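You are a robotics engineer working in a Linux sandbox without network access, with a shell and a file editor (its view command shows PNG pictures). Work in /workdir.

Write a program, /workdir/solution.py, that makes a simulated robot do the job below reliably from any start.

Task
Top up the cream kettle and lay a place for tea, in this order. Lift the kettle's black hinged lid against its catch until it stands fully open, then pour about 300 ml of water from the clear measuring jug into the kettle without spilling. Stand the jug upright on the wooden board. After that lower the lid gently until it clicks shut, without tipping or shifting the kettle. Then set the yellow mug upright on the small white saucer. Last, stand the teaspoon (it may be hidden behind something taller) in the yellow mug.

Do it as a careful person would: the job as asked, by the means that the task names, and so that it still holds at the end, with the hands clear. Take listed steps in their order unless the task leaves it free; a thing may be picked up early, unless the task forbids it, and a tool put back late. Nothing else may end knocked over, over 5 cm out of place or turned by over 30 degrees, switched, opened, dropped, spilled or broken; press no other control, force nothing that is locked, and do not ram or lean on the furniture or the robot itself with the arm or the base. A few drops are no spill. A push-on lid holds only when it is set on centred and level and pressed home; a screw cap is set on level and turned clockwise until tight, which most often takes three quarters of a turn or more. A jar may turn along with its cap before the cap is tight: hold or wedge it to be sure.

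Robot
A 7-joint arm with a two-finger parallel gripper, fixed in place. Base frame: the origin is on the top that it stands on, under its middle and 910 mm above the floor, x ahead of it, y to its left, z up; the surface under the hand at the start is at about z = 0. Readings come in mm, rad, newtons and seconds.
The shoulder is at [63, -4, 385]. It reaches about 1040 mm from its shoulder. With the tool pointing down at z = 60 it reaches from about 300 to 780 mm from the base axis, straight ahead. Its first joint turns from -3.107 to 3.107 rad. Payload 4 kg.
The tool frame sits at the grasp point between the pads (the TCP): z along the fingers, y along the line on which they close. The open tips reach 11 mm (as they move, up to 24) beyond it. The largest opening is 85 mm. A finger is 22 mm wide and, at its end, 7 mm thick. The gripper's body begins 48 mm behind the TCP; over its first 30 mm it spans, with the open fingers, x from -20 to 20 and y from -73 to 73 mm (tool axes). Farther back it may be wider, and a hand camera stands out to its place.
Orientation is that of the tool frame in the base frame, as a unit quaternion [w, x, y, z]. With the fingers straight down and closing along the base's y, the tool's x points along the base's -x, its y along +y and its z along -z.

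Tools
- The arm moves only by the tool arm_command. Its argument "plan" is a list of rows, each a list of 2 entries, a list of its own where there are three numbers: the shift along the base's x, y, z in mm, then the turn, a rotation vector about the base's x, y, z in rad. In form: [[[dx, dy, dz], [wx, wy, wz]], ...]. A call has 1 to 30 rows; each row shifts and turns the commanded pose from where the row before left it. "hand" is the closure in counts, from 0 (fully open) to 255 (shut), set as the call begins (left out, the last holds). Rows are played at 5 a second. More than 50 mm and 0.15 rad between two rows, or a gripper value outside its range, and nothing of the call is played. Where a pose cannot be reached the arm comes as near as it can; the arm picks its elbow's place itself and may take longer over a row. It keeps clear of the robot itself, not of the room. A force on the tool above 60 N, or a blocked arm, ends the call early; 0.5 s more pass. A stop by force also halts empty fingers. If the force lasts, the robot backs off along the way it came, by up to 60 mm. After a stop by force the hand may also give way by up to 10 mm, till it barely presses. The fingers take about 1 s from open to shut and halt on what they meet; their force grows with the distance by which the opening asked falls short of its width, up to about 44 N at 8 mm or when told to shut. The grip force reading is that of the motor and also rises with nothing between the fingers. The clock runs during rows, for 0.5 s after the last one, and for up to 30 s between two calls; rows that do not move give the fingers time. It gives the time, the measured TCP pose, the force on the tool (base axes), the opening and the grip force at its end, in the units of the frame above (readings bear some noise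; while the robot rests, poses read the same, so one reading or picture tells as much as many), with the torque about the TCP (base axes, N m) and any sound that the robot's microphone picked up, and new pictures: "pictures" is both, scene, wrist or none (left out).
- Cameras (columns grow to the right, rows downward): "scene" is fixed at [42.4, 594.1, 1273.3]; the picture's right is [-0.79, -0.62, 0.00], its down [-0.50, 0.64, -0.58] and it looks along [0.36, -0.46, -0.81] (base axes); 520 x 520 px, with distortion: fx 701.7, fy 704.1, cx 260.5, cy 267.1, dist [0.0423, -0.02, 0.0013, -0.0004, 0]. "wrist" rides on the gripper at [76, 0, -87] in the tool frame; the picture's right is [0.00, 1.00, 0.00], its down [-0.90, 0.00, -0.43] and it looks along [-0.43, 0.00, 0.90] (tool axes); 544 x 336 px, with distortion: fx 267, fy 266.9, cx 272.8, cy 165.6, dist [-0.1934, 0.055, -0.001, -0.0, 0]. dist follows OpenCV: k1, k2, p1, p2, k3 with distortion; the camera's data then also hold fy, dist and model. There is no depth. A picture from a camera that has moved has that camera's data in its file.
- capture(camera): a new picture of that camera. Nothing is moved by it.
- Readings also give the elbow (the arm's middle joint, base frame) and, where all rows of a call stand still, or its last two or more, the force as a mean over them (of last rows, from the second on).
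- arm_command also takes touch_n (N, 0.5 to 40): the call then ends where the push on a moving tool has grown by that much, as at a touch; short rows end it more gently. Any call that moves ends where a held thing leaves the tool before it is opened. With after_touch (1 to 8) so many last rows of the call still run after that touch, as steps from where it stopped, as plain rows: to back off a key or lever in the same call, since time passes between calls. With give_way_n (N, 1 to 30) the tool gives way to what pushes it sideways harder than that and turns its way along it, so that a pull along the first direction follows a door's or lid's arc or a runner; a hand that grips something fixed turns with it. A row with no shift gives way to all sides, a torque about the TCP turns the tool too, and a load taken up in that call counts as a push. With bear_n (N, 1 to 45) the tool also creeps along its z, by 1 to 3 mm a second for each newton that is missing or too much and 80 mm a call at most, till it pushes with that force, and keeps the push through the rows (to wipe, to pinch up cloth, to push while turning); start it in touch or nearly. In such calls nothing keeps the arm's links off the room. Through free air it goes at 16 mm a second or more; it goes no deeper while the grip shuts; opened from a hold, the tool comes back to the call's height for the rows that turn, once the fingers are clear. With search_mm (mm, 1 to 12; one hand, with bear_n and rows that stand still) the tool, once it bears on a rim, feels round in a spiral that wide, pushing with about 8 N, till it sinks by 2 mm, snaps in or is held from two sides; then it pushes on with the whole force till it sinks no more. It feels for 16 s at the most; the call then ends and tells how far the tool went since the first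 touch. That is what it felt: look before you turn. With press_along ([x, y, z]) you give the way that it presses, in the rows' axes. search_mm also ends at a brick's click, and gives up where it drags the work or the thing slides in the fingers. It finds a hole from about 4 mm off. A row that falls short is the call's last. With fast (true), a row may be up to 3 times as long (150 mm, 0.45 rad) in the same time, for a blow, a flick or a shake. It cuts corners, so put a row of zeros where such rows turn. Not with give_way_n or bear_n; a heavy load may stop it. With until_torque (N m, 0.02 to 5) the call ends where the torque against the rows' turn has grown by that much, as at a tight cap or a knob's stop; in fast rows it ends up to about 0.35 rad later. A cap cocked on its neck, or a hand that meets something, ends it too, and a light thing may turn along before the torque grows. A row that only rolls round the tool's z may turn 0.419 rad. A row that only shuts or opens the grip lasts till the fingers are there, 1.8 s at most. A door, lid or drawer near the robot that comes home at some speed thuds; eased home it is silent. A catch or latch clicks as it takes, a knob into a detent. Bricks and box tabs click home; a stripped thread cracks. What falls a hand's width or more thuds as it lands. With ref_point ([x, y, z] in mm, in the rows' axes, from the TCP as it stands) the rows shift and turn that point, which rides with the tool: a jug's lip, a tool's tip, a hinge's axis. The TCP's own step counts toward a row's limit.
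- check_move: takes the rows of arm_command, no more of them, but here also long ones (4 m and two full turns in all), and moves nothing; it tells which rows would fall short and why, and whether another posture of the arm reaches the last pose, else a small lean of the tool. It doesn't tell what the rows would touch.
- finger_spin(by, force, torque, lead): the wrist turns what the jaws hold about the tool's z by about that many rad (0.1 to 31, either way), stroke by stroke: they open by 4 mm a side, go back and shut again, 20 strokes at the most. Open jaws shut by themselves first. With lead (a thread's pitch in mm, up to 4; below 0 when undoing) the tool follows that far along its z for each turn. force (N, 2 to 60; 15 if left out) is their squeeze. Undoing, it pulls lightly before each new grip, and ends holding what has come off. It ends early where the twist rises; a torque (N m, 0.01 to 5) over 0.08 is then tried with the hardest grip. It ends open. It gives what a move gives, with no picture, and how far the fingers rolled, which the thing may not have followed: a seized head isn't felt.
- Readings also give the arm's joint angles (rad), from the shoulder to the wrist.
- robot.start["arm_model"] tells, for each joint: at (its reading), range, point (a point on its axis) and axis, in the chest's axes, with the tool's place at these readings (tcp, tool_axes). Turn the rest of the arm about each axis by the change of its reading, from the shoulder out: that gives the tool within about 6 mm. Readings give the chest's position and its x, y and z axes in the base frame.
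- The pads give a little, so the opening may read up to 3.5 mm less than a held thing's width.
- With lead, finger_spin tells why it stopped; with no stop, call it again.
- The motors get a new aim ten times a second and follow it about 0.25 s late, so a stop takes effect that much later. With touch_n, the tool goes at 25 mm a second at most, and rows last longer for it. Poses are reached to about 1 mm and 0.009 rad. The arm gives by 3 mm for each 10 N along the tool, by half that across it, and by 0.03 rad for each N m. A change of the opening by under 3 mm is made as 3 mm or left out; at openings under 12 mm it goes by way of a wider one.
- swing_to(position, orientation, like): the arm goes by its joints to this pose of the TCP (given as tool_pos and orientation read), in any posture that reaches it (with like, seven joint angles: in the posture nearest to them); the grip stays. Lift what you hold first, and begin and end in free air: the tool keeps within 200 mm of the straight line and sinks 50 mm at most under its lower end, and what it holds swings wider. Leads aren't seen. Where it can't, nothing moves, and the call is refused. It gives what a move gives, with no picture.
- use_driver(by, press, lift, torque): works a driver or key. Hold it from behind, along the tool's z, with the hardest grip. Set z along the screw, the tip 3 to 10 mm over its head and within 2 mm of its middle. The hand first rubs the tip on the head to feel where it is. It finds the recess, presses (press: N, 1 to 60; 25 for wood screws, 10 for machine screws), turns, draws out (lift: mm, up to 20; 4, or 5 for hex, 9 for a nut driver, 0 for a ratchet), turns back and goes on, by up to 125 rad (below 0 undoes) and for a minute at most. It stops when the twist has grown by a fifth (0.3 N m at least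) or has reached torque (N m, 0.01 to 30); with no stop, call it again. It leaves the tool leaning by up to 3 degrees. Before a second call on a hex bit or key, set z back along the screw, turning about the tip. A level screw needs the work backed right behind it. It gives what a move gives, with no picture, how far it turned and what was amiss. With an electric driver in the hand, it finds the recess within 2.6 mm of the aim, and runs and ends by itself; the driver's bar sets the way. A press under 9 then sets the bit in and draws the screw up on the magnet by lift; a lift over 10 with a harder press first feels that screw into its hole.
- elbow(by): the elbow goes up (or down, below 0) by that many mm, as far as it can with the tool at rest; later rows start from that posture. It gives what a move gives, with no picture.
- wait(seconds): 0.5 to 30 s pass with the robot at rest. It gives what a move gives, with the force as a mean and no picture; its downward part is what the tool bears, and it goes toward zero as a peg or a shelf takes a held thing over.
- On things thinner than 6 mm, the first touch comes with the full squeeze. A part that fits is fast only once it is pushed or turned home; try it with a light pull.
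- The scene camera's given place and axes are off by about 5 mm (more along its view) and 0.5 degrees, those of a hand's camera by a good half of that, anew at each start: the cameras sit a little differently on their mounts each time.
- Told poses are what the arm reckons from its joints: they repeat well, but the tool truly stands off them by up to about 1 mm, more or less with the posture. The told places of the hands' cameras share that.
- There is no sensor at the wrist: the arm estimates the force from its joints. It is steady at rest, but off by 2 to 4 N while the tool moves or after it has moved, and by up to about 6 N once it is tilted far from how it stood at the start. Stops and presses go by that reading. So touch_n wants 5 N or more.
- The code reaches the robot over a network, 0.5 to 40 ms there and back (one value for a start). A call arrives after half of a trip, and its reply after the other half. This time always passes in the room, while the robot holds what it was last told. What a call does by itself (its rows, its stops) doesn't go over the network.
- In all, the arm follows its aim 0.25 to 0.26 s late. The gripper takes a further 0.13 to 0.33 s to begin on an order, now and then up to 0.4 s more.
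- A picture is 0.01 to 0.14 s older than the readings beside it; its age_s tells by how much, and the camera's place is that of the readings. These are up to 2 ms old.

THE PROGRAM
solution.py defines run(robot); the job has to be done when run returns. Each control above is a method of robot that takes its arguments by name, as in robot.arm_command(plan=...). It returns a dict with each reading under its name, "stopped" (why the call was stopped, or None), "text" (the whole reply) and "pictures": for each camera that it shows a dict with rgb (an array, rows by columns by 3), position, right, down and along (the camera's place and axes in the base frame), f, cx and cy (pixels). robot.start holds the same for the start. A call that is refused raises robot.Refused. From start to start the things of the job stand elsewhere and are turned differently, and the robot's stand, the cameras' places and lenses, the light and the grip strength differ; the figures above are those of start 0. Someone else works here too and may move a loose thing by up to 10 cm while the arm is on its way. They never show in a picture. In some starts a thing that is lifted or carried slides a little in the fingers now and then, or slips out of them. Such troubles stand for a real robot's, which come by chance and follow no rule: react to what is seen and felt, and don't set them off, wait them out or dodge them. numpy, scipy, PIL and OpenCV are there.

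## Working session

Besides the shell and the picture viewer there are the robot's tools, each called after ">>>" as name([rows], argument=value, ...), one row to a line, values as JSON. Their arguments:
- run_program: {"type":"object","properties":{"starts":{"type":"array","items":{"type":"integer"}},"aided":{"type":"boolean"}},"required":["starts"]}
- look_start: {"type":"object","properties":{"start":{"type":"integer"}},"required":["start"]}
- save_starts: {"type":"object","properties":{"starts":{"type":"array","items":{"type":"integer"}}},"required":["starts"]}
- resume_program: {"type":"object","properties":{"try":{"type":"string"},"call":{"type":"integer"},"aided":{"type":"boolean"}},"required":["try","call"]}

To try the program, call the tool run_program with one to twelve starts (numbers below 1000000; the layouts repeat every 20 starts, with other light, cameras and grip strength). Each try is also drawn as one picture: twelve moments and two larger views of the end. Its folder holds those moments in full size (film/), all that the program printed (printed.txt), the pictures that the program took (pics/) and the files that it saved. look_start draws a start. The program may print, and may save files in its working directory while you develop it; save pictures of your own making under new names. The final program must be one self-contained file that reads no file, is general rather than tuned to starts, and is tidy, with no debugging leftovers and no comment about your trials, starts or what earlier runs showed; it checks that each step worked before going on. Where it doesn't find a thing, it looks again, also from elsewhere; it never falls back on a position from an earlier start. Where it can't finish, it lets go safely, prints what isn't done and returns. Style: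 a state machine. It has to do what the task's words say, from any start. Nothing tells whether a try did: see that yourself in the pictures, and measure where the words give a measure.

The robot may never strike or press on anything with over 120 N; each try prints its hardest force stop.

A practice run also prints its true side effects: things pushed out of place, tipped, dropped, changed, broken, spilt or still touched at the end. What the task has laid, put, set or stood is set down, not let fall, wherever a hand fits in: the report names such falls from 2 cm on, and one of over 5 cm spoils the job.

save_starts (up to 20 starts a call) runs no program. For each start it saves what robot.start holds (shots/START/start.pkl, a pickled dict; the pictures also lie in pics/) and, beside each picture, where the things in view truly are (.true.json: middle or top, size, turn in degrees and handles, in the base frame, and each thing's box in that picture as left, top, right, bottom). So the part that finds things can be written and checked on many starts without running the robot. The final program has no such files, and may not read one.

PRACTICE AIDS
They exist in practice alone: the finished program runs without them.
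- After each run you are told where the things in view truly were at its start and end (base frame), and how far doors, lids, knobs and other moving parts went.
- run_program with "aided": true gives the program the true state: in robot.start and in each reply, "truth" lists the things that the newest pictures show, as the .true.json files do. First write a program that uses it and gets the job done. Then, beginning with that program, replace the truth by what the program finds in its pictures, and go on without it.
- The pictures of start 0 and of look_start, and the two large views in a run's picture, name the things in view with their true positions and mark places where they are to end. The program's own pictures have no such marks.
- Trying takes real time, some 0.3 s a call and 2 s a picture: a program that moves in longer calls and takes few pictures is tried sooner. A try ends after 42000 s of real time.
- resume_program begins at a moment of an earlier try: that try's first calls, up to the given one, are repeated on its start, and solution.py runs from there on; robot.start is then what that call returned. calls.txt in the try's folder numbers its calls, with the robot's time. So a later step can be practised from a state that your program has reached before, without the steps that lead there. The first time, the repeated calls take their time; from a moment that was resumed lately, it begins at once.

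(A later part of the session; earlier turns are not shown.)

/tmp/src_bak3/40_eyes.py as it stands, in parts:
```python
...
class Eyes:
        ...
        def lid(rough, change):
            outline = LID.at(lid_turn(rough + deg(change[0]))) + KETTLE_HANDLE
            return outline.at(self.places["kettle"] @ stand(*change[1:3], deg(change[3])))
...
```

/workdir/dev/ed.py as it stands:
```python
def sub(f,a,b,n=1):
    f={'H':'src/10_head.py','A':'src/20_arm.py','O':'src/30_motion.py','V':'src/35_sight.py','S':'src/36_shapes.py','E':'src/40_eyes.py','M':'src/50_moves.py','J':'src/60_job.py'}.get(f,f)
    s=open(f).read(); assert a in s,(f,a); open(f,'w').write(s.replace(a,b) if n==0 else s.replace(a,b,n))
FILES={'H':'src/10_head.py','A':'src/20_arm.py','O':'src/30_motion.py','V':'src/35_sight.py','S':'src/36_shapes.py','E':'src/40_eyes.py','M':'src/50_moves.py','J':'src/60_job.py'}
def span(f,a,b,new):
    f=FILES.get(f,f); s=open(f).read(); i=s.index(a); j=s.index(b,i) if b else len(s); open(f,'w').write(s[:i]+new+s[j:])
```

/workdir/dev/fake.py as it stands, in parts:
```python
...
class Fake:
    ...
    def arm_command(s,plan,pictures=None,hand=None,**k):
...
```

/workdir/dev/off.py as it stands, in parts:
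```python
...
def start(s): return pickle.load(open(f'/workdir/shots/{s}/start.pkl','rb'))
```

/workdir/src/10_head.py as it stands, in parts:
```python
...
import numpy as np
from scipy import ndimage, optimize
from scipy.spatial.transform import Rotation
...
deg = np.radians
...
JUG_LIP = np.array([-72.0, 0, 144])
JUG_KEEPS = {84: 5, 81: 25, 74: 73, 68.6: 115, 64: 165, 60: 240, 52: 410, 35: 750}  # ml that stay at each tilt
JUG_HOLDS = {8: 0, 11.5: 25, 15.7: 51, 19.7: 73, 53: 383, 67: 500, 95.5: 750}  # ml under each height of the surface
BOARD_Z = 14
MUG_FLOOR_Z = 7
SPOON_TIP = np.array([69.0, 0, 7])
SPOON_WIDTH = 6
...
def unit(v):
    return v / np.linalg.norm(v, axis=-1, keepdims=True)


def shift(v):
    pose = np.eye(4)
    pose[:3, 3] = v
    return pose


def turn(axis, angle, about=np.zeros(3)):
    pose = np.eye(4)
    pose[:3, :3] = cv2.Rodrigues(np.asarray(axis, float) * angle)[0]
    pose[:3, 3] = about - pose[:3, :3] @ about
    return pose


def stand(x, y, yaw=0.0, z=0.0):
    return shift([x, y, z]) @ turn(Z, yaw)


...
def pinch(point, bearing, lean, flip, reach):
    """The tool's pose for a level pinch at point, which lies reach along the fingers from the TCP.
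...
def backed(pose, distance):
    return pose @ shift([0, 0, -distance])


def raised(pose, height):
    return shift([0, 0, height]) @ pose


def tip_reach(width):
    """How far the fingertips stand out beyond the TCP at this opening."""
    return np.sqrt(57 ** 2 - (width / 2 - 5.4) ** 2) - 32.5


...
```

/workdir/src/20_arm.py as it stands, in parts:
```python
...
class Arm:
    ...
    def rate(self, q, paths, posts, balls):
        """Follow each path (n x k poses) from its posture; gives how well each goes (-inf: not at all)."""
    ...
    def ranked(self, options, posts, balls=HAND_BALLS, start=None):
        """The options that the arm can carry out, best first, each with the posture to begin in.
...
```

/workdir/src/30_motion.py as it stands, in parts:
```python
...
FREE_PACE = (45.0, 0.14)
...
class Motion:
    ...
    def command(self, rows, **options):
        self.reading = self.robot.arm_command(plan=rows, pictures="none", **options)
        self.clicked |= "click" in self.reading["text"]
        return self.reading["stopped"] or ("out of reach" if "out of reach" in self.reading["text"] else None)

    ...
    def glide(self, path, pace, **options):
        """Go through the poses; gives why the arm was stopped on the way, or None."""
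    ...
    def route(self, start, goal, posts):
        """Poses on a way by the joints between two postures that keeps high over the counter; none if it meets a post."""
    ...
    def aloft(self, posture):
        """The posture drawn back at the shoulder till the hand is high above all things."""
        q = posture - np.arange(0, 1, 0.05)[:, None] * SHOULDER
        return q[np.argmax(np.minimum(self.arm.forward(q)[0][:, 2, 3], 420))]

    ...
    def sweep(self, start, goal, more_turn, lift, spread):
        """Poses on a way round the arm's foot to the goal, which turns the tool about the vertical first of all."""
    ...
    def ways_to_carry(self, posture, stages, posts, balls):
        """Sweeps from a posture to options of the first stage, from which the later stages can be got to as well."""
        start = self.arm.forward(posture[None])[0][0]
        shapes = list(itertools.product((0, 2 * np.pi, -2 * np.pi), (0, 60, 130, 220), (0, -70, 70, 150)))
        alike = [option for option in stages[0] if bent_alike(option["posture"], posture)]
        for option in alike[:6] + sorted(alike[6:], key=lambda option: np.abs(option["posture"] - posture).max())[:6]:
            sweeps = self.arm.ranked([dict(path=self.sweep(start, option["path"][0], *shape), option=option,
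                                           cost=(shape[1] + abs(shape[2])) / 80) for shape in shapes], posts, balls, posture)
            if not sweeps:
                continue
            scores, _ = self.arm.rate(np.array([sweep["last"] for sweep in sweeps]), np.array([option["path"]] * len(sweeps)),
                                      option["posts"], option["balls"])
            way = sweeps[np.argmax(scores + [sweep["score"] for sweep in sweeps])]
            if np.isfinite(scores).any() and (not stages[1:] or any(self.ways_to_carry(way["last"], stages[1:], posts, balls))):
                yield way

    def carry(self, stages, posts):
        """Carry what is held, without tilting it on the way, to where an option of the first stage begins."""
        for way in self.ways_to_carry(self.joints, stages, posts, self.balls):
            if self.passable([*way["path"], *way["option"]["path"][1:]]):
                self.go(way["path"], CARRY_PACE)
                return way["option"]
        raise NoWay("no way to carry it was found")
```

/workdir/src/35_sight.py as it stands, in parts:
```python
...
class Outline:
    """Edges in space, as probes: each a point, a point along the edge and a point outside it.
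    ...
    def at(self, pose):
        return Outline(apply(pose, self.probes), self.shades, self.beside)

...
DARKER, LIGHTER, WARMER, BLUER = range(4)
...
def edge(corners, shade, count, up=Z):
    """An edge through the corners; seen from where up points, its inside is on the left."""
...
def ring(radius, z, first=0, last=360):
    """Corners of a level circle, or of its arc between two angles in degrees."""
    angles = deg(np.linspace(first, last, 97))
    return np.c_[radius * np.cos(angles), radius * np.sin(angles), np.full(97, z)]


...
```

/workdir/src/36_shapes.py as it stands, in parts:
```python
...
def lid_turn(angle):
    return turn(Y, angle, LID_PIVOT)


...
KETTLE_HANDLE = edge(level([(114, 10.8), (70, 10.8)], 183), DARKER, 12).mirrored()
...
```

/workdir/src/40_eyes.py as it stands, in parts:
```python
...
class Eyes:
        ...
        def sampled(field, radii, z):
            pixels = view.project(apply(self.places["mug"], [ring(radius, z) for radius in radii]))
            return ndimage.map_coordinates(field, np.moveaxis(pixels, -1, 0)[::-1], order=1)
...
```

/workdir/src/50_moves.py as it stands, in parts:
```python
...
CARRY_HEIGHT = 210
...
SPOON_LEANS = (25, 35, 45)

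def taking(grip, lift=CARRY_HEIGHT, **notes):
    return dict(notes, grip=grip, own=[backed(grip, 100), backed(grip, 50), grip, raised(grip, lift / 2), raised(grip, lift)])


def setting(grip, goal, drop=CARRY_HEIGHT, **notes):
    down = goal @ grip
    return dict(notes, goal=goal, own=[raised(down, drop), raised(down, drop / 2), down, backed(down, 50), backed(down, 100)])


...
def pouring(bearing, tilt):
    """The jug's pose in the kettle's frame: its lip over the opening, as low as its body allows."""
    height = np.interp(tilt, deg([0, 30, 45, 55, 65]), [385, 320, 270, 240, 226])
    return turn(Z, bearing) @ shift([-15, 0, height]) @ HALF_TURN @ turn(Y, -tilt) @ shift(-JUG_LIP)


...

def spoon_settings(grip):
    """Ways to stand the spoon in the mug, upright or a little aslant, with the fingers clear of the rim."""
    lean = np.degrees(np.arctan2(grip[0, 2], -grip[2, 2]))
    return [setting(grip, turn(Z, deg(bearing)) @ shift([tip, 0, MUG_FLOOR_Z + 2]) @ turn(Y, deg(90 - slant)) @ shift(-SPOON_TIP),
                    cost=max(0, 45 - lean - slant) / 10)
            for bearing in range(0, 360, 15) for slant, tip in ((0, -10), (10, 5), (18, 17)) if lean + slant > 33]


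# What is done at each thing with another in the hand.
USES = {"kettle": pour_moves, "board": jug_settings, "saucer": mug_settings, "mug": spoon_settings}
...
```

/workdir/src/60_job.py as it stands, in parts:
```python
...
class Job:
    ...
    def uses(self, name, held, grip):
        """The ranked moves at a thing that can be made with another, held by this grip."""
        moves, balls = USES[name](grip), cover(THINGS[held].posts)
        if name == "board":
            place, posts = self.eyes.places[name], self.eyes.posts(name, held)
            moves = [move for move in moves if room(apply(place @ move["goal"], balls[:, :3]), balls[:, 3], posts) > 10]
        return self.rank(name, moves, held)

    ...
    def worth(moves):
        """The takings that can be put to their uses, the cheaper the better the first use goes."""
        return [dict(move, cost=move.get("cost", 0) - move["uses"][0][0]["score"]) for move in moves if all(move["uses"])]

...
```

```bash
cd /workdir && export OMP_NUM_THREADS=1 OPENBLAS_NUM_THREADS=1; ls runs | tail -12; ls runs/023_start64 | head; cat dev/calls.py; grep -v '^#' runs/023_start64/printed.txt | tail -30 | cut -c1-220
```

```text
020_start58
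020_start59
021_start59
022_start59
023_start60
023_start61
023_start63
023_start64
023_start65
023_start66
023_start70
023_start79
calls.pkl
calls.txt
film
film.png
log.pkl
pics
printed.txt
solution.py
import sys,pickle,numpy as np
C=pickle.load(open(f'runs/{sys.argv[1]}/calls.pkl','rb')); a=int(sys.argv[2]) if len(sys.argv)>2 and sys.argv[2].isdigit() else 0; b=int(sys.argv[3]) if len(sys.argv)>3 else 10**6
pat=sys.argv[2] if len(sys.argv)>2 and not sys.argv[2].isdigit() else ''
for c in C:
    if a<=c['n']<=b and any(p in c['tag'] for p in pat.split('|')):
        print(c['n'],c['tag'].replace('/reach','')[-44:],c['name'][:1],c['rows'],'t%.0f'%c['time_s'],np.round(c['tool_pos']).astype(int).tolist(),'F',c['ft_force'],'w',c['width'],round(c['grasp_force']),(c['stopped'] or '')[:70],[n[:110] for n in c['note'] if 'allow' not in n and not n.startswith('stopped')] or '')
take_spoon: the fingers missed their grip on the spoon
glance [('ke', 0.96), ('ju', 1.0), ('ju', 0.79), ('ke', 0.69), ('mu', 0.82), ('sp', 0.79), ('sp', 0.87), ('sp', 0.73)]
done 6 t 508.3 ml [414, 406, 121] lid [75.9, 0.6]
```

```bash
cd /workdir && cat dev/log.py
```

```text
# ---- dev logging (not part of the final program)
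import pickle, sys, traceback
LOG, CALLS, SH = [], [], []
_laid = Thing.laid_on
def _l(s, v, g):
    r = _laid(s, v, g); SH.append(r[1]); return r
Thing.laid_on = _l
MAXCALLS = 420
class Spy:
    def __init__(s, robot): s.r = robot; s.start = robot.start; s.Refused = robot.Refused; s.truth = None; s.n = 0
    def __getattr__(s, name):
        def call(**k):
            f = sys._getframe(1); st = []
            while f:
                if f.f_code.co_name not in ('run', '<module>', 'command', 'glide', 'go', 'call', 'snap', '<listcomp>', '<genexpr>', 'w') and 'self' in f.f_locals and isinstance(f.f_locals['self'], (Job, Eyes, Motion)):
                    nm = f.f_locals.get('name'); st.append(f.f_code.co_name + (':' + nm if isinstance(nm, str) else ''))
                f = f.f_back
            s.tag = '/'.join(st[::-1]); s.n += 1
            if s.n > MAXCALLS: raise RuntimeError('too many calls')
            r = getattr(s.r, name)(**k); s.truth = r.get('truth')
            if name == 'check_move':
                if 'short' in r['text']: print(s.n, s.tag, r['text'][:130])
            elif name != 'capture':
                keys = ('time_s','tool_pos','orientation','ft_force','wrist_torque','width','grasp_force','joint angles','elbow','chest position','chest axes','mean force')
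                note = [l for l in r['text'].split('\n') if l.split(':')[0] not in keys and l.strip()]
                CALLS.append(dict(n=s.n, tag=s.tag, name=name, rows=len(k.get('plan', [])), note=note, **{q: r[q] for q in ('time_s', 'tool_pos', 'ft_force', 'wrist_torque', 'width', 'grasp_force', 'joint angles', 'stopped')}))
            return r
        return call
def run(robot):
    spy = Spy(robot); job = Job(spy); e = job.eyes
    def hook(name):
        f = getattr(e, name)
        def w(*a):
            SH.clear(); r = f(*a)
            if name == 'snap':
                LOG.append(dict(n=spy.n, tag=spy.tag, pic=r.picture, tool=job.motion.pose, width=job.motion.width, truth=spy.truth, mount=e.mount, cor=e.correction, places=dict(e.places), lid=e.lid, fallen={k: FALLEN[k].index(v) if 0 else int(v is FALLEN[k][1]) for k, v in e.fallen.items()}, grip=job.grip, held=job.held, res=[]))
            else:
                LOG[-1]['res'].append((name, [x for x in a if not isinstance(x, View)], r))
                if SH: LOG[-1]['share'] = max(SH)
            return r
        setattr(e, name, w)
    for name in ('snap', 'match', 'lid_angle', 'water_ml', 'grip_on', 'spoon_in_mug'):
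        if hasattr(e, name): hook(name)
    try:
        if 'SETUP' in globals(): SETUP(job, robot)
        job.run()
    except Exception: traceback.print_exc(limit=-3)
    finally:
        pickle.dump(LOG, open('log.pkl', 'wb')); pickle.dump(CALLS, open('calls.pkl', 'wb'))
        print('glance', [(l['res'][0][1][0][:2], round(float(l['share']), 2)) for l in LOG if 'gone' in l['tag'] and l['res']]); print('done', job.done, 't', job.motion.reading['time_s'], 'ml', [round(r[2]) for l in LOG for r in l['res'] if r[0] == 'water_ml'], 'lid', [round(float(np.degrees(r[2])), 1) for l in LOG for r in l['res'] if r[0] == 'lid_angle'])
```

```bash
cd /workdir && export OMP_NUM_THREADS=1 OPENBLAS_NUM_THREADS=1; python3 dev/calls.py 023_start64 spoon | cut -c1-230; cat dev/lg.py | head -50
```

```text
189 ake_spoon/locate:spoon/look/view_from/travel a 22 t376 [650, 227, 267] F [1.6, -0.3, 0.1] w 85.0 0  
192 ke_spoon/turn_round:spoon/grasp:spoon/travel a 16 t381 [673, 237, 125] F [0.5, -1.9, -0.6] w 85.0 0  
194 e_spoon/turn_round:spoon/grasp:spoon/open_to a 3 t383 [673, 236, 125] F [1.2, -1.4, -0.5] w 22.2 0  
195 take_spoon/turn_round:spoon/grasp:spoon a 4 t385 [669, 233, 86] F [0.1, -0.4, -1.7] w 22.2 0  
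197 take_spoon/turn_round:spoon/grasp:spoon a 6 t388 [660, 225, 27] F [1.1, -0.5, -1.9] w 22.2 0  
198 e_spoon/turn_round:spoon/grasp:spoon/open_to a 3 t390 [660, 225, 27] F [0.9, -0.7, -1.9] w 7.4 41  
199 take_spoon/turn_round:spoon a 30 t396 [660, 252, 52] F [0.8, -1.5, -0.9] w 7.4 41  
200 take_spoon/turn_round:spoon a 10 t399 [664, 256, 27] F [0.9, -1.2, -0.5] w 7.4 41  
201 take_spoon/turn_round:spoon/release/open_to a 3 t401 [664, 256, 27] F [0.8, -1.0, -0.3] w 22.2 0  
202 take_spoon/turn_round:spoon/release a 9 t403 [676, 241, 126] F [2.0, 0.6, -1.8] w 22.2 0  
203 take_spoon/turn_round:spoon/release/open_to a 3 t405 [676, 242, 126] F [1.9, 0.4, -2.1] w 85.0 0  
205 ake_spoon/locate:spoon/look/view_from/travel a 20 t410 [648, 228, 267] F [1.1, -0.8, -0.1] w 85.0 0  
207 take_spoon/lift:spoon/grasp:spoon/travel a 4 t412 [656, 235, 424] F [1.9, 0.3, 0.5] w 85.0 0  
208 ke_spoon/lift:spoon/grasp:spoon/travel/swing s 0 t420 [665, 348, 438] F [1.3, -1.2, -1.6] w 85.0 0  
209 take_spoon/lift:spoon/grasp:spoon/travel a 8 t422 [624, 306, 110] F [0.9, -2.2, -2.7] w 85.0 0  
211 take_spoon/lift:spoon/grasp:spoon/open_to a 3 t424 [624, 306, 109] F [0.5, -1.9, -2.1] w 22.2 0  
212 take_spoon/lift:spoon/grasp:spoon a 4 t426 [639, 290, 77] F [1.0, -0.4, -1.6] w 22.2 0  
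214 take_spoon/lift:spoon/grasp:spoon a 6 t429 [660, 264, 27] F [1.6, -0.7, -0.8] w 22.2 0  
215 take_spoon/lift:spoon/grasp:spoon/open_to a 3 t431 [660, 264, 26] F [1.1, -1.6, -1.3] w 0.0 30  
221 ake_spoon/locate:spoon/look/view_from/travel a 30 t445 [647, 236, 266] F [0.1, -0.5, -1.5] w 85.0 0  
222 ake_spoon/locate:spoon/look/view_from/travel a 1 t446 [649, 229, 267] F [0.8, -0.9, -1.9] w 85.0 0  
225 ake_spoon/locate:spoon/look/view_from/travel a 10 t449 [607, 173, 266] F [0.8, -1.5, -0.3] w 85.0 0  
228 take_spoon/lift:spoon/grasp:spoon/travel a 18 t454 [566, 236, 97] F [1.3, -1.5, -1.4] w 85.0 0  
230 take_spoon/lift:spoon/grasp:spoon/open_to a 3 t456 [566, 236, 96] F [0.7, -2.0, -2.7] w 22.2 0  
231 take_spoon/lift:spoon/grasp:spoon a 4 t458 [584, 215, 69] F [1.9, -1.8, -3.3] w 22.2 0  
233 take_spoon/lift:spoon/grasp:spoon a 5 t461 [614, 186, 26] F [1.9, -1.1, -2.7] w 22.2 0  
234 take_spoon/lift:spoon/grasp:spoon/open_to a 3 t463 [614, 185, 26] F [2.3, -2.3, -2.2] w 7.0 41  
235 take_spoon/lift:spoon a 3 t464 [614, 186, 38] F [2.6, -1.4, -2.8] w 7.0 41  
236 take_spoon/lift:spoon a 17 t468 [614, 187, 237] F [3.3, -1.1, -2.7] w 7.0 40  
239 g/bring:mug/recheck:mug/peek/view_from/carry a 22 t473 [654, -125, 262] F [2.5, -3.0, -3.1] w 7.0 41  
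242 stand_spoon/set_down:mug/bring:mug/carry a 30 t480 [818, -199, 331] F [1.2, 1.1, -1.0] w 7.0 41  
243 stand_spoon/set_down:mug/bring:mug/carry a 2 t481 [843, -230, 325] F [0.7, -1.7, -2.0] w 7.0 40  
245 stand_spoon/set_down:mug/lower a 17 t490 [843, -228, 128] F [2.1, -0.4, -0.3] w 7.0 40  
246 stand_spoon/set_down:mug/lower a 12 t493 [844, -230, 116] F [2.8, -1.5, 3.0] w 7.0 40  
247 and_spoon/set_down:mug/lower/release/open_to a 3 t495 [844, -230, 113] F [1.2, 0.0, -1.9] w 21.8 0  
248 stand_spoon/set_down:mug/lower/release a 9 t497 [784, -246, 192] F [2.1, -0.3, -0.4] w 21.8 0  
249 and_spoon/set_down:mug/lower/release/open_to a 3 t500 [784, -247, 193] F [2.0, -0.2, -0.1] w 85.0 0  
251 check_spoon/locate:mug/look/view_from/travel a 30 t506 [836, -216, 333] F [1.8, -1.4, -2.2] w 85.0 0  
252 check_spoon/locate:mug/look/view_from/travel a 6 t508 [825, -211, 226] F [1.1, -0.1, -1.3] w 85.0 0  
exec(open('/workdir/dev/data.py').read())
for f in sorted(glob.glob('/workdir/src/[4-9]*.py')): exec(open(f).read())
def logs(run):
    L=pickle.load(open(f'/workdir/runs/{run}/log.pkl','rb'))
    for l in L:
        l['view']=View(l['pic'],l['width']).seat(l['mount'],L[-1]['cor']); l['T']={t['name']:t for t in l['truth'] or []}; l['poses']=poses_of(l['truth'] or [])
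    return L
def six(M): return np.r_[M[:3,3],np.degrees(Rotation.from_matrix(M[:3,:3]).as_rotvec())].round(1)
def thing_of(l,n): return OPEN_KETTLE if n=='kettle' and l['lid']>.7 else FALLEN[n][l['fallen'][n]] if n in l.get('fallen',{}) else THINGS[n]
def pic(l,k=1):
    o=[]
    for f,a,r in l['res']:
        if f=='match' and r is not None: o.append(thing_of(l,a[0]).outline(l['view'].eye(r)).at(r))
        if f=='grip_on': o.append(THINGS[a[0]].outline(l['view'].eye(l['view'].tool@np.linalg.inv(r))).at(l['view'].tool@np.linalg.inv(r)))
    im=draw(l['view'],o,k); cv2.putText(im,f"{l['n']} {l['tag']}",(3,12),0,.42,(0,255,255),1); return im
if __name__=='__main__' and sys.argv[0].endswith('lg.py'):
    pat=sys.argv[1].split('|'); ims=[]
    for run in sys.argv[3:]:
        for l in logs(run):
            if any(p==str(l['n']) if p.isdigit() else p in l['tag'] for p in pat):
                ims.append(pic(l))
                for f,a,r in l['res']:
                    if f=='grip_on': print(run,l['n'],f,a[0],six(a[1]@np.linalg.inv(r)),{k:v for k,v in l['T'].get(NAMES[a[0]],{}).items() if k in('centre','tilt','yaw')},'est',apply(l['view'].tool@np.linalg.inv(r),[-OFF.get(NAMES[a[0]],0),0,{'jug':72.5,'mug':47.5}.get(a[0],7)]).round(),np.degrees(np.arccos((l['view'].tool@np.linalg.inv(r))[2,2])).round(1))
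    mont(ims,int(sys.argv[2]),'view/a.png')
def relogs(run):
    L=logs(run); e=Eyes.__new__(Eyes); e.mount=L[0]['mount']
    e.calibrate([l['view'] for l in L[:5]])
    for l in L: l['view']=View(l['pic'],l['width']).seat(e.mount,e.correction)
    return L
def eyes_at(l):
    e=Eyes.__new__(Eyes); e.places=dict(l['places']); e.lid=l['lid']; e.fallen={k:FALLEN[k][v] for k,v in l.get('fallen',{}).items()}; return e
```

View /workdir/runs/023_start64/film.png

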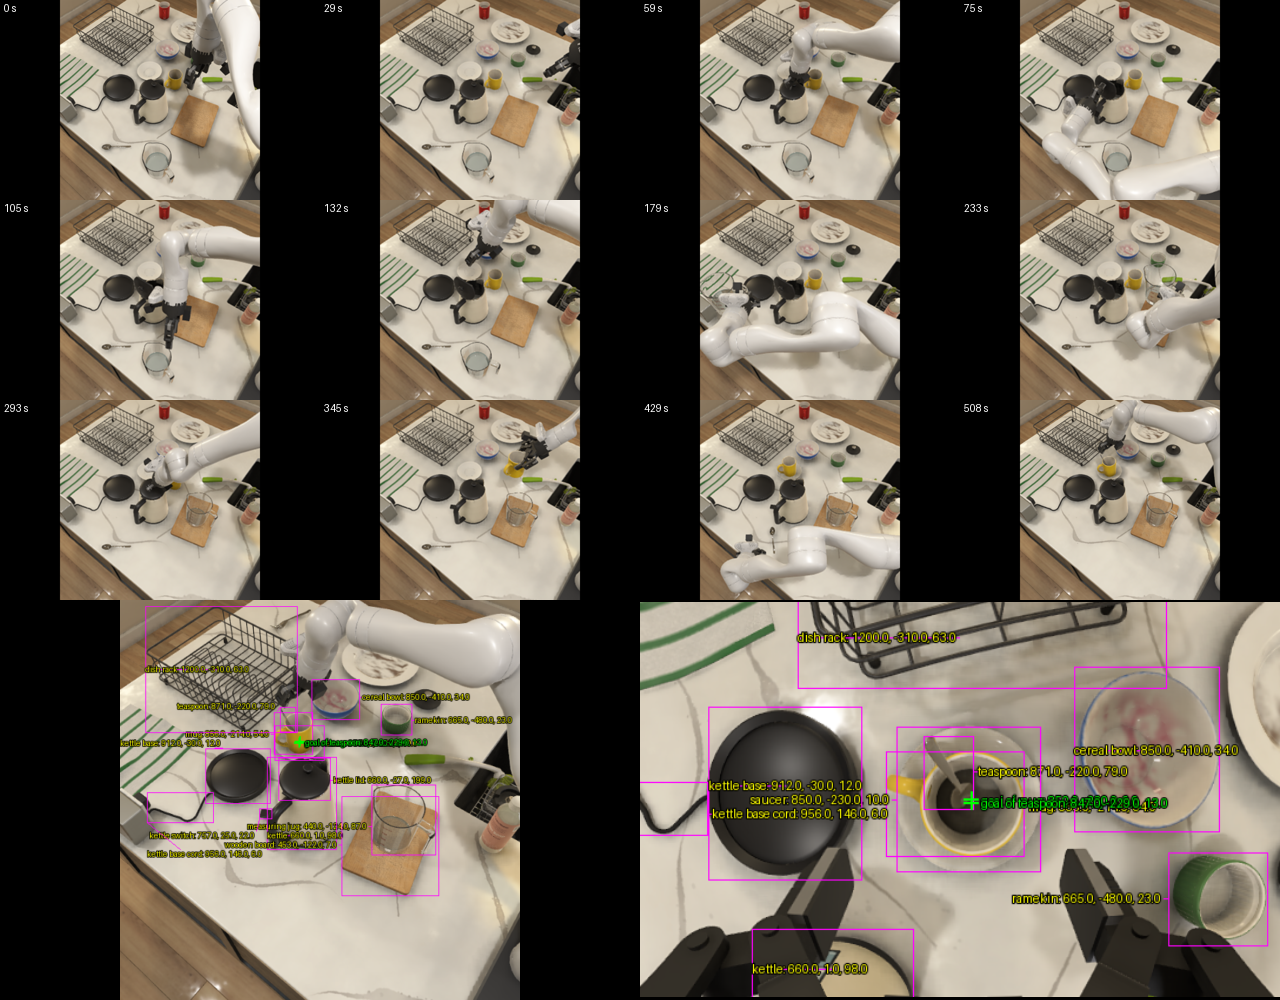

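```bash
cd /workdir && export OMP_NUM_THREADS=1 OPENBLAS_NUM_THREADS=1; python3 dev/lg.py '206|210|213|223' 2 023_start64; python3 dev/calls.py 023_start64 214 221 | cut -c1-200
```

```text
214 take_spoon/lift:spoon/grasp:spoon a 6 t429 [660, 264, 27] F [1.6, -0.7, -0.8] w 22.2 0  
215 take_spoon/lift:spoon/grasp:spoon/open_to a 3 t431 [660, 264, 26] F [1.1, -1.6, -1.3] w 0.0 30  
216 recover/rest w 0 t432 [660, 264, 26] F [1.1, -1.6, -1.3] w 0.0 30  
217 recover/release/open_to a 3 t434 [660, 264, 26] F [1.2, -1.5, -1.3] w 21.8 0  
218 recover/release a 9 t436 [625, 308, 110] F [2.8, -0.2, -2.0] w 21.8 0  
219 recover/release/open_to a 3 t438 [625, 308, 109] F [2.7, -0.5, -2.0] w 85.0 0  
221 ake_spoon/locate:spoon/look/view_from/travel a 30 t445 [647, 236, 266] F [0.1, -0.5, -1.5] w 85.0 0  
```

View /workdir/view/a.png

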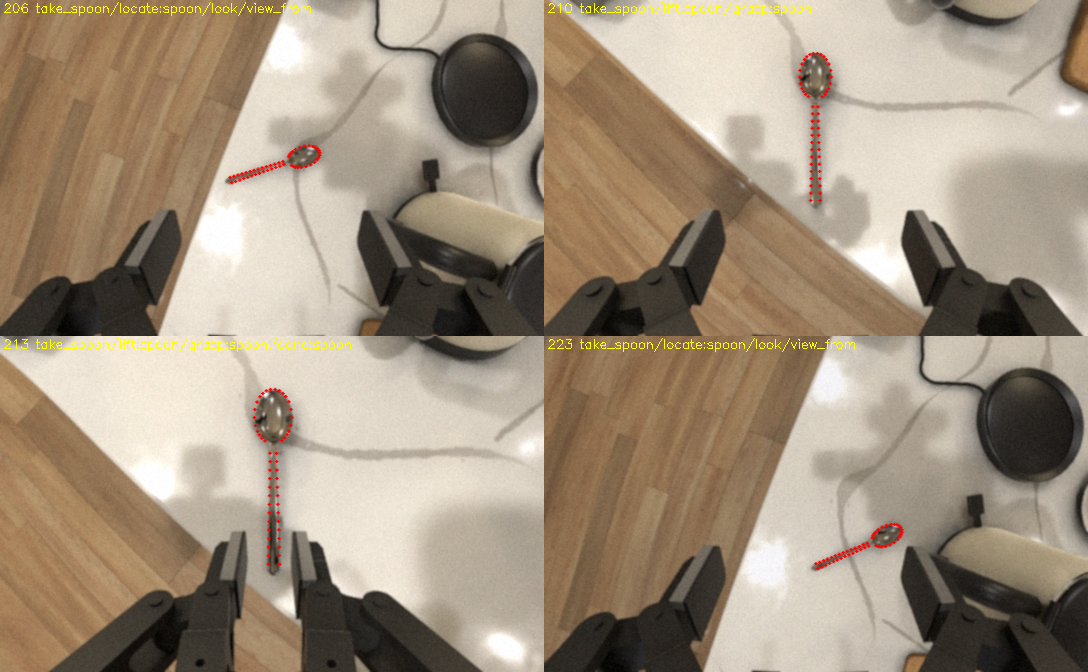

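```bash
cd /workdir && export OMP_NUM_THREADS=1 OPENBLAS_NUM_THREADS=1
cp -r src /tmp/src_bak4
cat > dev/lint.py <<'E'
import ast,re,sys,collections
src=open(sys.argv[1]).read(); t=ast.parse(src)
words=collections.Counter(re.findall(r'[A-Za-z_]\w*',re.sub(r'""".*?"""|#[^\n]*','',src,flags=re.S)))
for n in ast.walk(t):
    names=[]
    if isinstance(n,(ast.FunctionDef,ast.ClassDef)): names=[n.name]
    if isinstance(n,(ast.Import,ast.ImportFrom)): names=[a.asname or a.name for a in n.names]
    if isinstance(n,ast.Name) and isinstance(n.ctx,ast.Store): names=[n.id]
    if isinstance(n,ast.Attribute) and isinstance(n.ctx,ast.Store): names=[n.attr]
    if isinstance(n,ast.arg): names=[n.arg]
    for x in names:
        if words[x]<2 and not x.startswith('_'): print('unused',x,n.lineno)
for f in ast.walk(t):
    if isinstance(f,ast.FunctionDef):
        st={n.id for n in ast.walk(f) if isinstance(n,ast.Name) and isinstance(n.ctx,ast.Store)}|{a.arg for a in f.args.args}
        ld={n.id for n in ast.walk(f) if isinstance(n,ast.Name) and isinstance(n.ctx,ast.Load)}
        for x in st-ld-{'_','self'}: print('local unused',f.name,x)
L=src.split('\n')
print('lines',len(L),'over120',sum(len(l)>120 for l in L),'over125',sum(len(l)>125 for l in L),'max',max(map(len,L)))
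for i,l in enumerate(L):
    if len(l)>120 and len(sys.argv)>2: print(i+1,len(l),l)
    if l!=l.rstrip(): print('trail',i+1)
for m in re.finditer(r'\n{4,}',src): print('blank',src[:m.start()].count('\n')+1)
for m in re.finditer(r'[^\n]\n{1,2}(?=(class |def |@dataclass|# -----))',src):
    ln=src[:m.start()].count('\n')
    if not L[ln].startswith(('@','#')): print('tight',ln+1)
E
cat src/*.py > /tmp/final.py; python3 dev/lint.py /tmp/final.py v; cat dev/ed.py
```

```text
unused optimize 16
lines 1599 over120 27 over125 10 max 132
269 121         score -= np.array([option.get("cost", 0) for option in options])[owner] + self.doubt * self.chance.random(len(q))
362 125         """Go by the joints to a posture high up, in shorter legs if the robot finds no way at once; gives whether it did."""
385 122         """Poses on a way by the joints between two postures that keeps high over the counter; none if it meets a post."""
437 122                 self.glide(self.route(self.joints, self.aloft(self.joints), posts) or [raised(self.pose, 200)], FREE_PACE)
465 125                                            cost=(shape[1] + abs(shape[2])) / 80) for shape in shapes], posts, balls, posture)
468 126             scores, _ = self.arm.rate(np.array([sweep["last"] for sweep in sweeps]), np.array([option["path"]] * len(sweeps)),
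471 128             if np.isfinite(scores).any() and (not stages[1:] or any(self.ways_to_carry(way["last"], stages[1:], posts, balls))):
497 124         return Outline(np.r_[self.probes, other.probes], np.r_[self.shades, other.shades], np.r_[self.beside, other.beside])
744 132 JUG_SPOUT = [(-40, 42.3, 144), (-49.5, 31.4, 143.6), (-59, 19.5, 144.6), (-65.6, 10, 146.1), (-68.7, 3.6, 147.1), (-69.4, 0, 147.3)]
749 128 MUG_EAR = edge([(x, 0, z) for x, z in ((49, 85), (57, 85), (67, 81), (75.5, 70.5), (78.7, 57), (75, 43), (68, 31.5), (50, 14))],
782 129     return (edge(ring(37.5, 95, bearing - 100, bearing + 100), BLUER, 32) + edge([top[0], *foot, top[-1]], WARMER, 40, unit(eye))
880 121         """Take a picture with the hand in one of the attitudes, and the target in line with one of the camera's aims."""
941 125         """The place close to the guess where a form of a thing fits the view best, and the share of its edges seen there."""
1008 122         """Whether a thing has left its place, as seen when the fingers have almost reached it and may hide much of it."""
1021 130                 return (lid.at(lid_turn(rough + deg(change[0]))) + KETTLE_HANDLE).at(kettle @ stand(*change[1:3], deg(change[3])))
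1039 122         """Whether, in a view from above, the spoon's handle dims the mug's rim and its bowl breaks up the mug's floor."""
1044 123         floor = sampled(ndimage.gaussian_gradient_magnitude(view.fields[LIGHTER], 0.8), np.arange(3, 27, 1.5), MUG_FLOOR_Z)
1098 126     return dict(notes, grip=grip, own=[backed(grip, 100), backed(grip, 50), grip, raised(grip, lift / 2), raised(grip, lift)])
1103 126     return dict(notes, goal=goal, own=[raised(down, drop), raised(down, drop / 2), down, backed(down, 50), backed(down, 100)])
1142 123     return [dict(bearing=bearing, cost=abs(bearing), own=[pouring(bearing, tilt) @ grip for tilt in deg(range(0, 91, 15))])
1176 127     return pinch([-20 + 6 * np.sign(lean), 0, 1 + 11 * abs(np.sin(deg(lean)))], np.pi, deg(lean), flip, tip_reach(SPOON_WIDTH))
1190 130     return [setting(grip, turn(Z, deg(bearing)) @ shift([tip, 0, MUG_FLOOR_Z + 2]) @ turn(Y, deg(90 - slant)) @ shift(-SPOON_TIP),
1375 121         moves = self.worth(taking(grip, uses=[self.uses("mug", "spoon", grip)]) for grip in map(spoon_grip, SPOON_LEANS))
1414 123         """The best of the ranked takings after which the thing can be carried on to its uses, as a list of one or none."""
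1426 122         return [dict(move, cost=move.get("cost", 0) - move["uses"][0][0]["score"]) for move in moves if all(move["uses"])]
1486 123         """Carry the held thing to where its best use at another begins, with a look at that on the way; gives the move."""
1506 124         """Lead the lid by its knob to the last angle, press it home if it is to shut, and see that it stays at the goal."""
blank 271
def sub(f,a,b,n=1):
    f={'H':'src/10_head.py','A':'src/20_arm.py','O':'src/30_motion.py','V':'src/35_sight.py','S':'src/36_shapes.py','E':'src/40_eyes.py','M':'src/50_moves.py','J':'src/60_job.py'}.get(f,f)
    s=open(f).read(); assert a in s,(f,a); open(f,'w').write(s.replace(a,b) if n==0 else s.replace(a,b,n))
FILES={'H':'src/10_head.py','A':'src/20_arm.py','O':'src/30_motion.py','V':'src/35_sight.py','S':'src/36_shapes.py','E':'src/40_eyes.py','M':'src/50_moves.py','J':'src/60_job.py'}
def span(f,a,b,new):
    f=FILES.get(f,f); s=open(f).read(); i=s.index(a); j=s.index(b,i) if b else len(s); open(f,'w').write(s[:i]+new+s[j:])
```

```bash
cd /workdir && export OMP_NUM_THREADS=1 OPENBLAS_NUM_THREADS=1; cat > /tmp/t1.py <<'E'
exec(open('dev/ed.py').read())
sub('H','from scipy import ndimage, optimize','from scipy import ndimage')
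sub('H','''JUG_KEEPS = {84: 5, 81: 25, 74: 73, 68.6: 115, 64: 165, 60: 240, 52: 410, 35: 750}  # ml that stay at each tilt
JUG_HOLDS = {8: 0, 11.5: 25, 15.7: 51, 19.7: 73, 53: 383, 67: 500, 95.5: 750}  # ml under each height of the surface
''','''JUG_KEEPS = {84: 5, 81: 25, 74: 73, 68.6: 115, 64: 165, 60: 240, 52: 410, 35: 750}  # ml left at each tilt in degrees
JUG_HOLDS = {8: 0, 11.5: 25, 15.7: 51, 19.7: 73, 53: 383, 67: 500, 95.5: 750}  # ml under each height of the surface
''')
sub('A','''        score -= np.array([option.get("cost", 0) for option in options])[owner] + self.doubt * self.chance.random(len(q))
''','''        costs = np.array([option.get("cost", 0) for option in options])
        score -= costs[owner] + self.doubt * self.chance.random(len(q))
''')
sub('O','''        """Go by the joints to a posture high up, in shorter legs if the robot finds no way at once; gives whether it did."""''',
 '''        """Go by the joints to a posture high up, in shorter legs if need be; gives whether the arm got there."""''')
sub('O','''        """Poses on a way by the joints between two postures that keeps high over the counter; none if it meets a post."""''',
 '''        """Poses on a high way by the joints from one posture to another; none if every such way meets a post."""''')
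sub('O','''                self.glide(self.route(self.joints, self.aloft(self.joints), posts) or [raised(self.pose, 200)], FREE_PACE)
''','''                way_up = self.route(self.joints, self.aloft(self.joints), posts) or [raised(self.pose, 200)]
                self.glide(way_up, FREE_PACE)
''')
span('O','''        for option in alike[:6] + sorted(''','''    def carry(self''','''        nearest = sorted(alike[6:], key=lambda option: np.abs(option["posture"] - posture).max())
        for option in alike[:6] + nearest[:6]:
            sweeps = [dict(path=self.sweep(start, option["path"][0], more_turn, lift, spread), option=option,
                           cost=(lift + abs(spread)) / 80) for more_turn, lift, spread in shapes]
            sweeps = self.arm.ranked(sweeps, posts, balls, posture)
            if not sweeps:
                continue
            arrivals = np.array([sweep["last"] for sweep in sweeps])
            scores, _ = self.arm.rate(arrivals, np.array([option["path"]] * len(sweeps)),
                                      option["posts"], option["balls"])
            way = sweeps[np.argmax(scores + [sweep["score"] for sweep in sweeps])]
            if not np.isfinite(scores).any():
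                continue
            if len(stages) == 1 or any(self.ways_to_carry(way["last"], stages[1:], posts, balls)):
                yield way

''')
sub('O','''        self.reading = self.robot.arm_command(plan=rows, pictures="none", **options)
''','''        """Play the rows; gives why they were not played to their end, or None."""
        try:
            self.reading = self.robot.arm_command(plan=rows, pictures="none", **options)
        except self.robot.Refused as refusal:
            return f"refused ({refusal})"
''')
sub('V','''        return Outline(np.r_[self.probes, other.probes], np.r_[self.shades, other.shades], np.r_[self.beside, other.beside])
''','''        return Outline(np.r_[self.probes, other.probes], np.r_[self.shades, other.shades],
                       np.r_[self.beside, other.beside])
''')
sub('S','''JUG_SPOUT = [(-40, 42.3, 144), (-49.5, 31.4, 143.6), (-59, 19.5, 144.6), (-65.6, 10, 146.1), (-68.7, 3.6, 147.1), (-69.4, 0, 147.3)]
''','''JUG_SPOUT = [(-40, 42.3, 144), (-49.5, 31.4, 143.6), (-59, 19.5, 144.6),
             (-65.6, 10, 146.1), (-68.7, 3.6, 147.1), (-69.4, 0, 147.3)]
''')
sub('S','''MUG_EAR = edge([(x, 0, z) for x, z in ((49, 85), (57, 85), (67, 81), (75.5, 70.5), (78.7, 57), (75, 43), (68, 31.5), (50, 14))],
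               WARMER, 20, Y)
''','''MUG_EAR = edge([(49, 0, 85), (57, 0, 85), (67, 0, 81), (75.5, 0, 70.5),
                (78.7, 0, 57), (75, 0, 43), (68, 0, 31.5), (50, 0, 14)], WARMER, 20, Y)
''')
sub('S','''    return (edge(ring(37.5, 95, bearing - 100, bearing + 100), BLUER, 32) + edge([top[0], *foot, top[-1]], WARMER, 40, unit(eye))
''','''    return (edge(ring(37.5, 95, bearing - 100, bearing + 100), BLUER, 32)
            + edge([top[0], *foot, top[-1]], WARMER, 40, unit(eye))
''')
sub('E','''"""Take a picture with the hand in one of the attitudes, and the target in line with one of the camera's aims."""''',
 '''"""Take a picture with the hand in one of the attitudes and the target along one of the camera's aims."""''')
sub('E','''"""The place close to the guess where a form of a thing fits the view best, and the share of its edges seen there."""''',
 '''"""The place near the guess where a form of a thing fits the view best, and the share of its edges seen."""''')
sub('E','''"""Whether a thing has left its place, as seen when the fingers have almost reached it and may hide much of it."""''',
 '''"""Whether a thing has left its place, as seen when the fingers are close and may hide much of it."""''')
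sub('E','''                return (lid.at(lid_turn(rough + deg(change[0]))) + KETTLE_HANDLE).at(kettle @ stand(*change[1:3], deg(change[3])))
''','''                place = kettle @ stand(*change[1:3], deg(change[3]))
                return (lid.at(lid_turn(rough + deg(change[0]))) + KETTLE_HANDLE).at(place)
''')
sub('E','''"""Whether, in a view from above, the spoon's handle dims the mug's rim and its bowl breaks up the mug's floor."""''',
 '''"""Whether, seen from above, the spoon's handle dims the mug's rim and its bowl breaks up the mug's floor."""''')
sub('E','''        floor = sampled(ndimage.gaussian_gradient_magnitude(view.fields[LIGHTER], 0.8), np.arange(3, 27, 1.5), MUG_FLOOR_Z)
''','''        unevenness = ndimage.gaussian_gradient_magnitude(view.fields[LIGHTER], 0.8)
        floor = sampled(unevenness, np.arange(3, 27, 1.5), MUG_FLOOR_Z)
''')
sub('M','''def taking(grip, lift=CARRY_HEIGHT, **notes):
    return dict(notes, grip=grip, own=[backed(grip, 100), backed(grip, 50), grip, raised(grip, lift / 2), raised(grip, lift)])


def setting(grip, goal, drop=CARRY_HEIGHT, **notes):
    down = goal @ grip
    return dict(notes, goal=goal, own=[raised(down, drop), raised(down, drop / 2), down, backed(down, 50), backed(down, 100)])
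''','''def taking(grip, **notes):
    own = [backed(grip, 100), backed(grip, 50), grip, raised(grip, CARRY_HEIGHT / 2), raised(grip, CARRY_HEIGHT)]
    return dict(notes, grip=grip, own=own)


def setting(grip, goal, **notes):
    down = goal @ grip
    own = [raised(down, CARRY_HEIGHT), raised(down, CARRY_HEIGHT / 2), down, backed(down, 50), backed(down, 100)]
    return dict(notes, goal=goal, own=own)
''')
sub('M','''    return [dict(bearing=bearing, cost=abs(bearing), own=[pouring(bearing, tilt) @ grip for tilt in deg(range(0, 91, 15))])
''','''    tilts = deg(range(0, 91, 15))
    return [dict(bearing=bearing, cost=abs(bearing), own=[pouring(bearing, tilt) @ grip for tilt in tilts])
''')
sub('M','''    return pinch([-20 + 6 * np.sign(lean), 0, 1 + 11 * abs(np.sin(deg(lean)))], np.pi, deg(lean), flip, tip_reach(SPOON_WIDTH))
''','''    point = [-20 + 6 * np.sign(lean), 0, 1 + 11 * abs(np.sin(deg(lean)))]
    return pinch(point, np.pi, deg(lean), flip, tip_reach(SPOON_WIDTH))
''')
span('M','''def spoon_settings(grip):''','''# What is done at each''','''def spoon_standing(bearing, slant, tip):
    """The spoon's pose in the mug's frame, with its tip so far off the middle of the floor."""
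    return turn(Z, deg(bearing)) @ shift([tip, 0, MUG_FLOOR_Z + 2]) @ turn(Y, deg(90 - slant)) @ shift(-SPOON_TIP)


def spoon_settings(grip):
    """Ways to stand the spoon in the mug, upright or a little aslant, with the fingers clear of the rim."""
    lean = np.degrees(np.arctan2(grip[0, 2], -grip[2, 2]))
    return [setting(grip, spoon_standing(bearing, slant, tip), cost=max(0, 45 - lean - slant) / 10)
            for bearing in range(0, 360, 15) for slant, tip in ((0, -10), (10, 5), (18, 17)) if lean + slant > 33]


''')
sub('J','''        moves = self.worth(taking(grip, uses=[self.uses("mug", "spoon", grip)]) for grip in map(spoon_grip, SPOON_LEANS))
''','''        moves = self.worth(taking(grip, uses=[self.uses("mug", "spoon", grip)])
                           for grip in map(spoon_grip, SPOON_LEANS))
''')
sub('J','''"""The best of the ranked takings after which the thing can be carried on to its uses, as a list of one or none."""''',
 '''"""The best ranked taking after which the thing can be carried on to its uses, in a list of one or none."""''')
sub('J','''        return [dict(move, cost=move.get("cost", 0) - move["uses"][0][0]["score"]) for move in moves if all(move["uses"])]
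''','''        return [dict(move, cost=move.get("cost", 0) - move["uses"][0][0]["score"])
                for move in moves if all(move["uses"])]
''')
sub('J','''"""Carry the held thing to where its best use at another begins, with a look at that on the way; gives the move."""''',
 '''"""Carry the held thing to where its best use at another begins, after a look at that; gives the move."""''')
sub('J','''"""Lead the lid by its knob to the last angle, press it home if it is to shut, and see that it stays at the goal."""''',
 '''"""Lead the lid by its knob to the last angle, press it home if it is to shut; it must stay at the goal."""''')
for k,f in FILES.items():
    s=open(f).read().rstrip('\n')+('\n' if k=='J' else '\n\n\n'); open(f,'w').write(s)
E
python3 /tmp/t1.py; grep -n "taking(\|setting(" src/*.py dev/*.py | grep -v "^src/50" | cut -c1-200; head -3 src/35_sight.py src/36_shapes.py src/40_eyes.py src/50_moves.py src/60_job.py;  cat src/*.py > /tmp/final.py; python3 dev/lint.py /tmp/final.py v; grep -n "optimize" dev/*.py | cut -c1-120
```

```text
src/60_job.py:63:        moves = self.worth(taking(grip, uses=[self.uses(name, "jug", grip) for name in targets])
src/60_job.py:121:        moves = self.worth(taking(mug_grip(bearing, lean), uses=[uses[lean]], cost=abs(lean - 45) / 20)
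src/60_job.py:132:        moves = self.worth(taking(grip, uses=[self.uses("saucer", "mug", self.eyes.righted("mug", grip))])
src/60_job.py:159:        moves = self.worth(taking(grip, uses=[self.uses("mug", "spoon", grip)])
src/60_job.py:368:        back = dict(path=self.origin @ np.array(setting(self.grip, np.eye(4))["own"]))
dev/x1.py:18:                moves=[taking(pinch([96,0,z],deg(s),deg(lean),0,reach),lift=80,cost=0) for s in JUG_SIDES]
==> src/35_sight.py <==
# ---------------------------------------------------------------- seeing

class Outline:

==> src/36_shapes.py <==
# The edges of the open fingers' pads in the tool frame, by which the camera's place on the hand is checked.
PADS = (edge([(7, 42.5, 10.6), (-8, 42.5, 10.6)], DARKER, 8, -Y)
        + edge([(-10.7, 42.5, 8), (-10.7, 42.5, -24)], DARKER, 12, -Y)

==> src/40_eyes.py <==
# Spots on the counter to look at, as (bearing in degrees, distance, degrees off the vertical).
SURVEY = [(-25, 780, 10), (10, 780, 10), (45, 780, 10), (35, 400, 0), (-15, 400, 0)]
WIDER_SURVEY = [(-42, 600, 0), (-30, 850, 20), (-8, 900, 20), (28, 850, 20), (65, 650, 0), (70, 350, 0), (10, 550, 0)]

==> src/50_moves.py <==
# ---------------------------------------------------------------- ways to handle the things
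# A move is a dict with the tool's grip in the held thing's frame, and its own path in the frame of a standing thing.


==> src/60_job.py <==
# ---------------------------------------------------------------- the job

STEPS = ["open the lid", "pour the water", "stand the jug on the board", "shut the lid",
lines 1624 over120 0 over125 0 max 120
dev/ba.py:2:from scipy.optimize import least_squares
```

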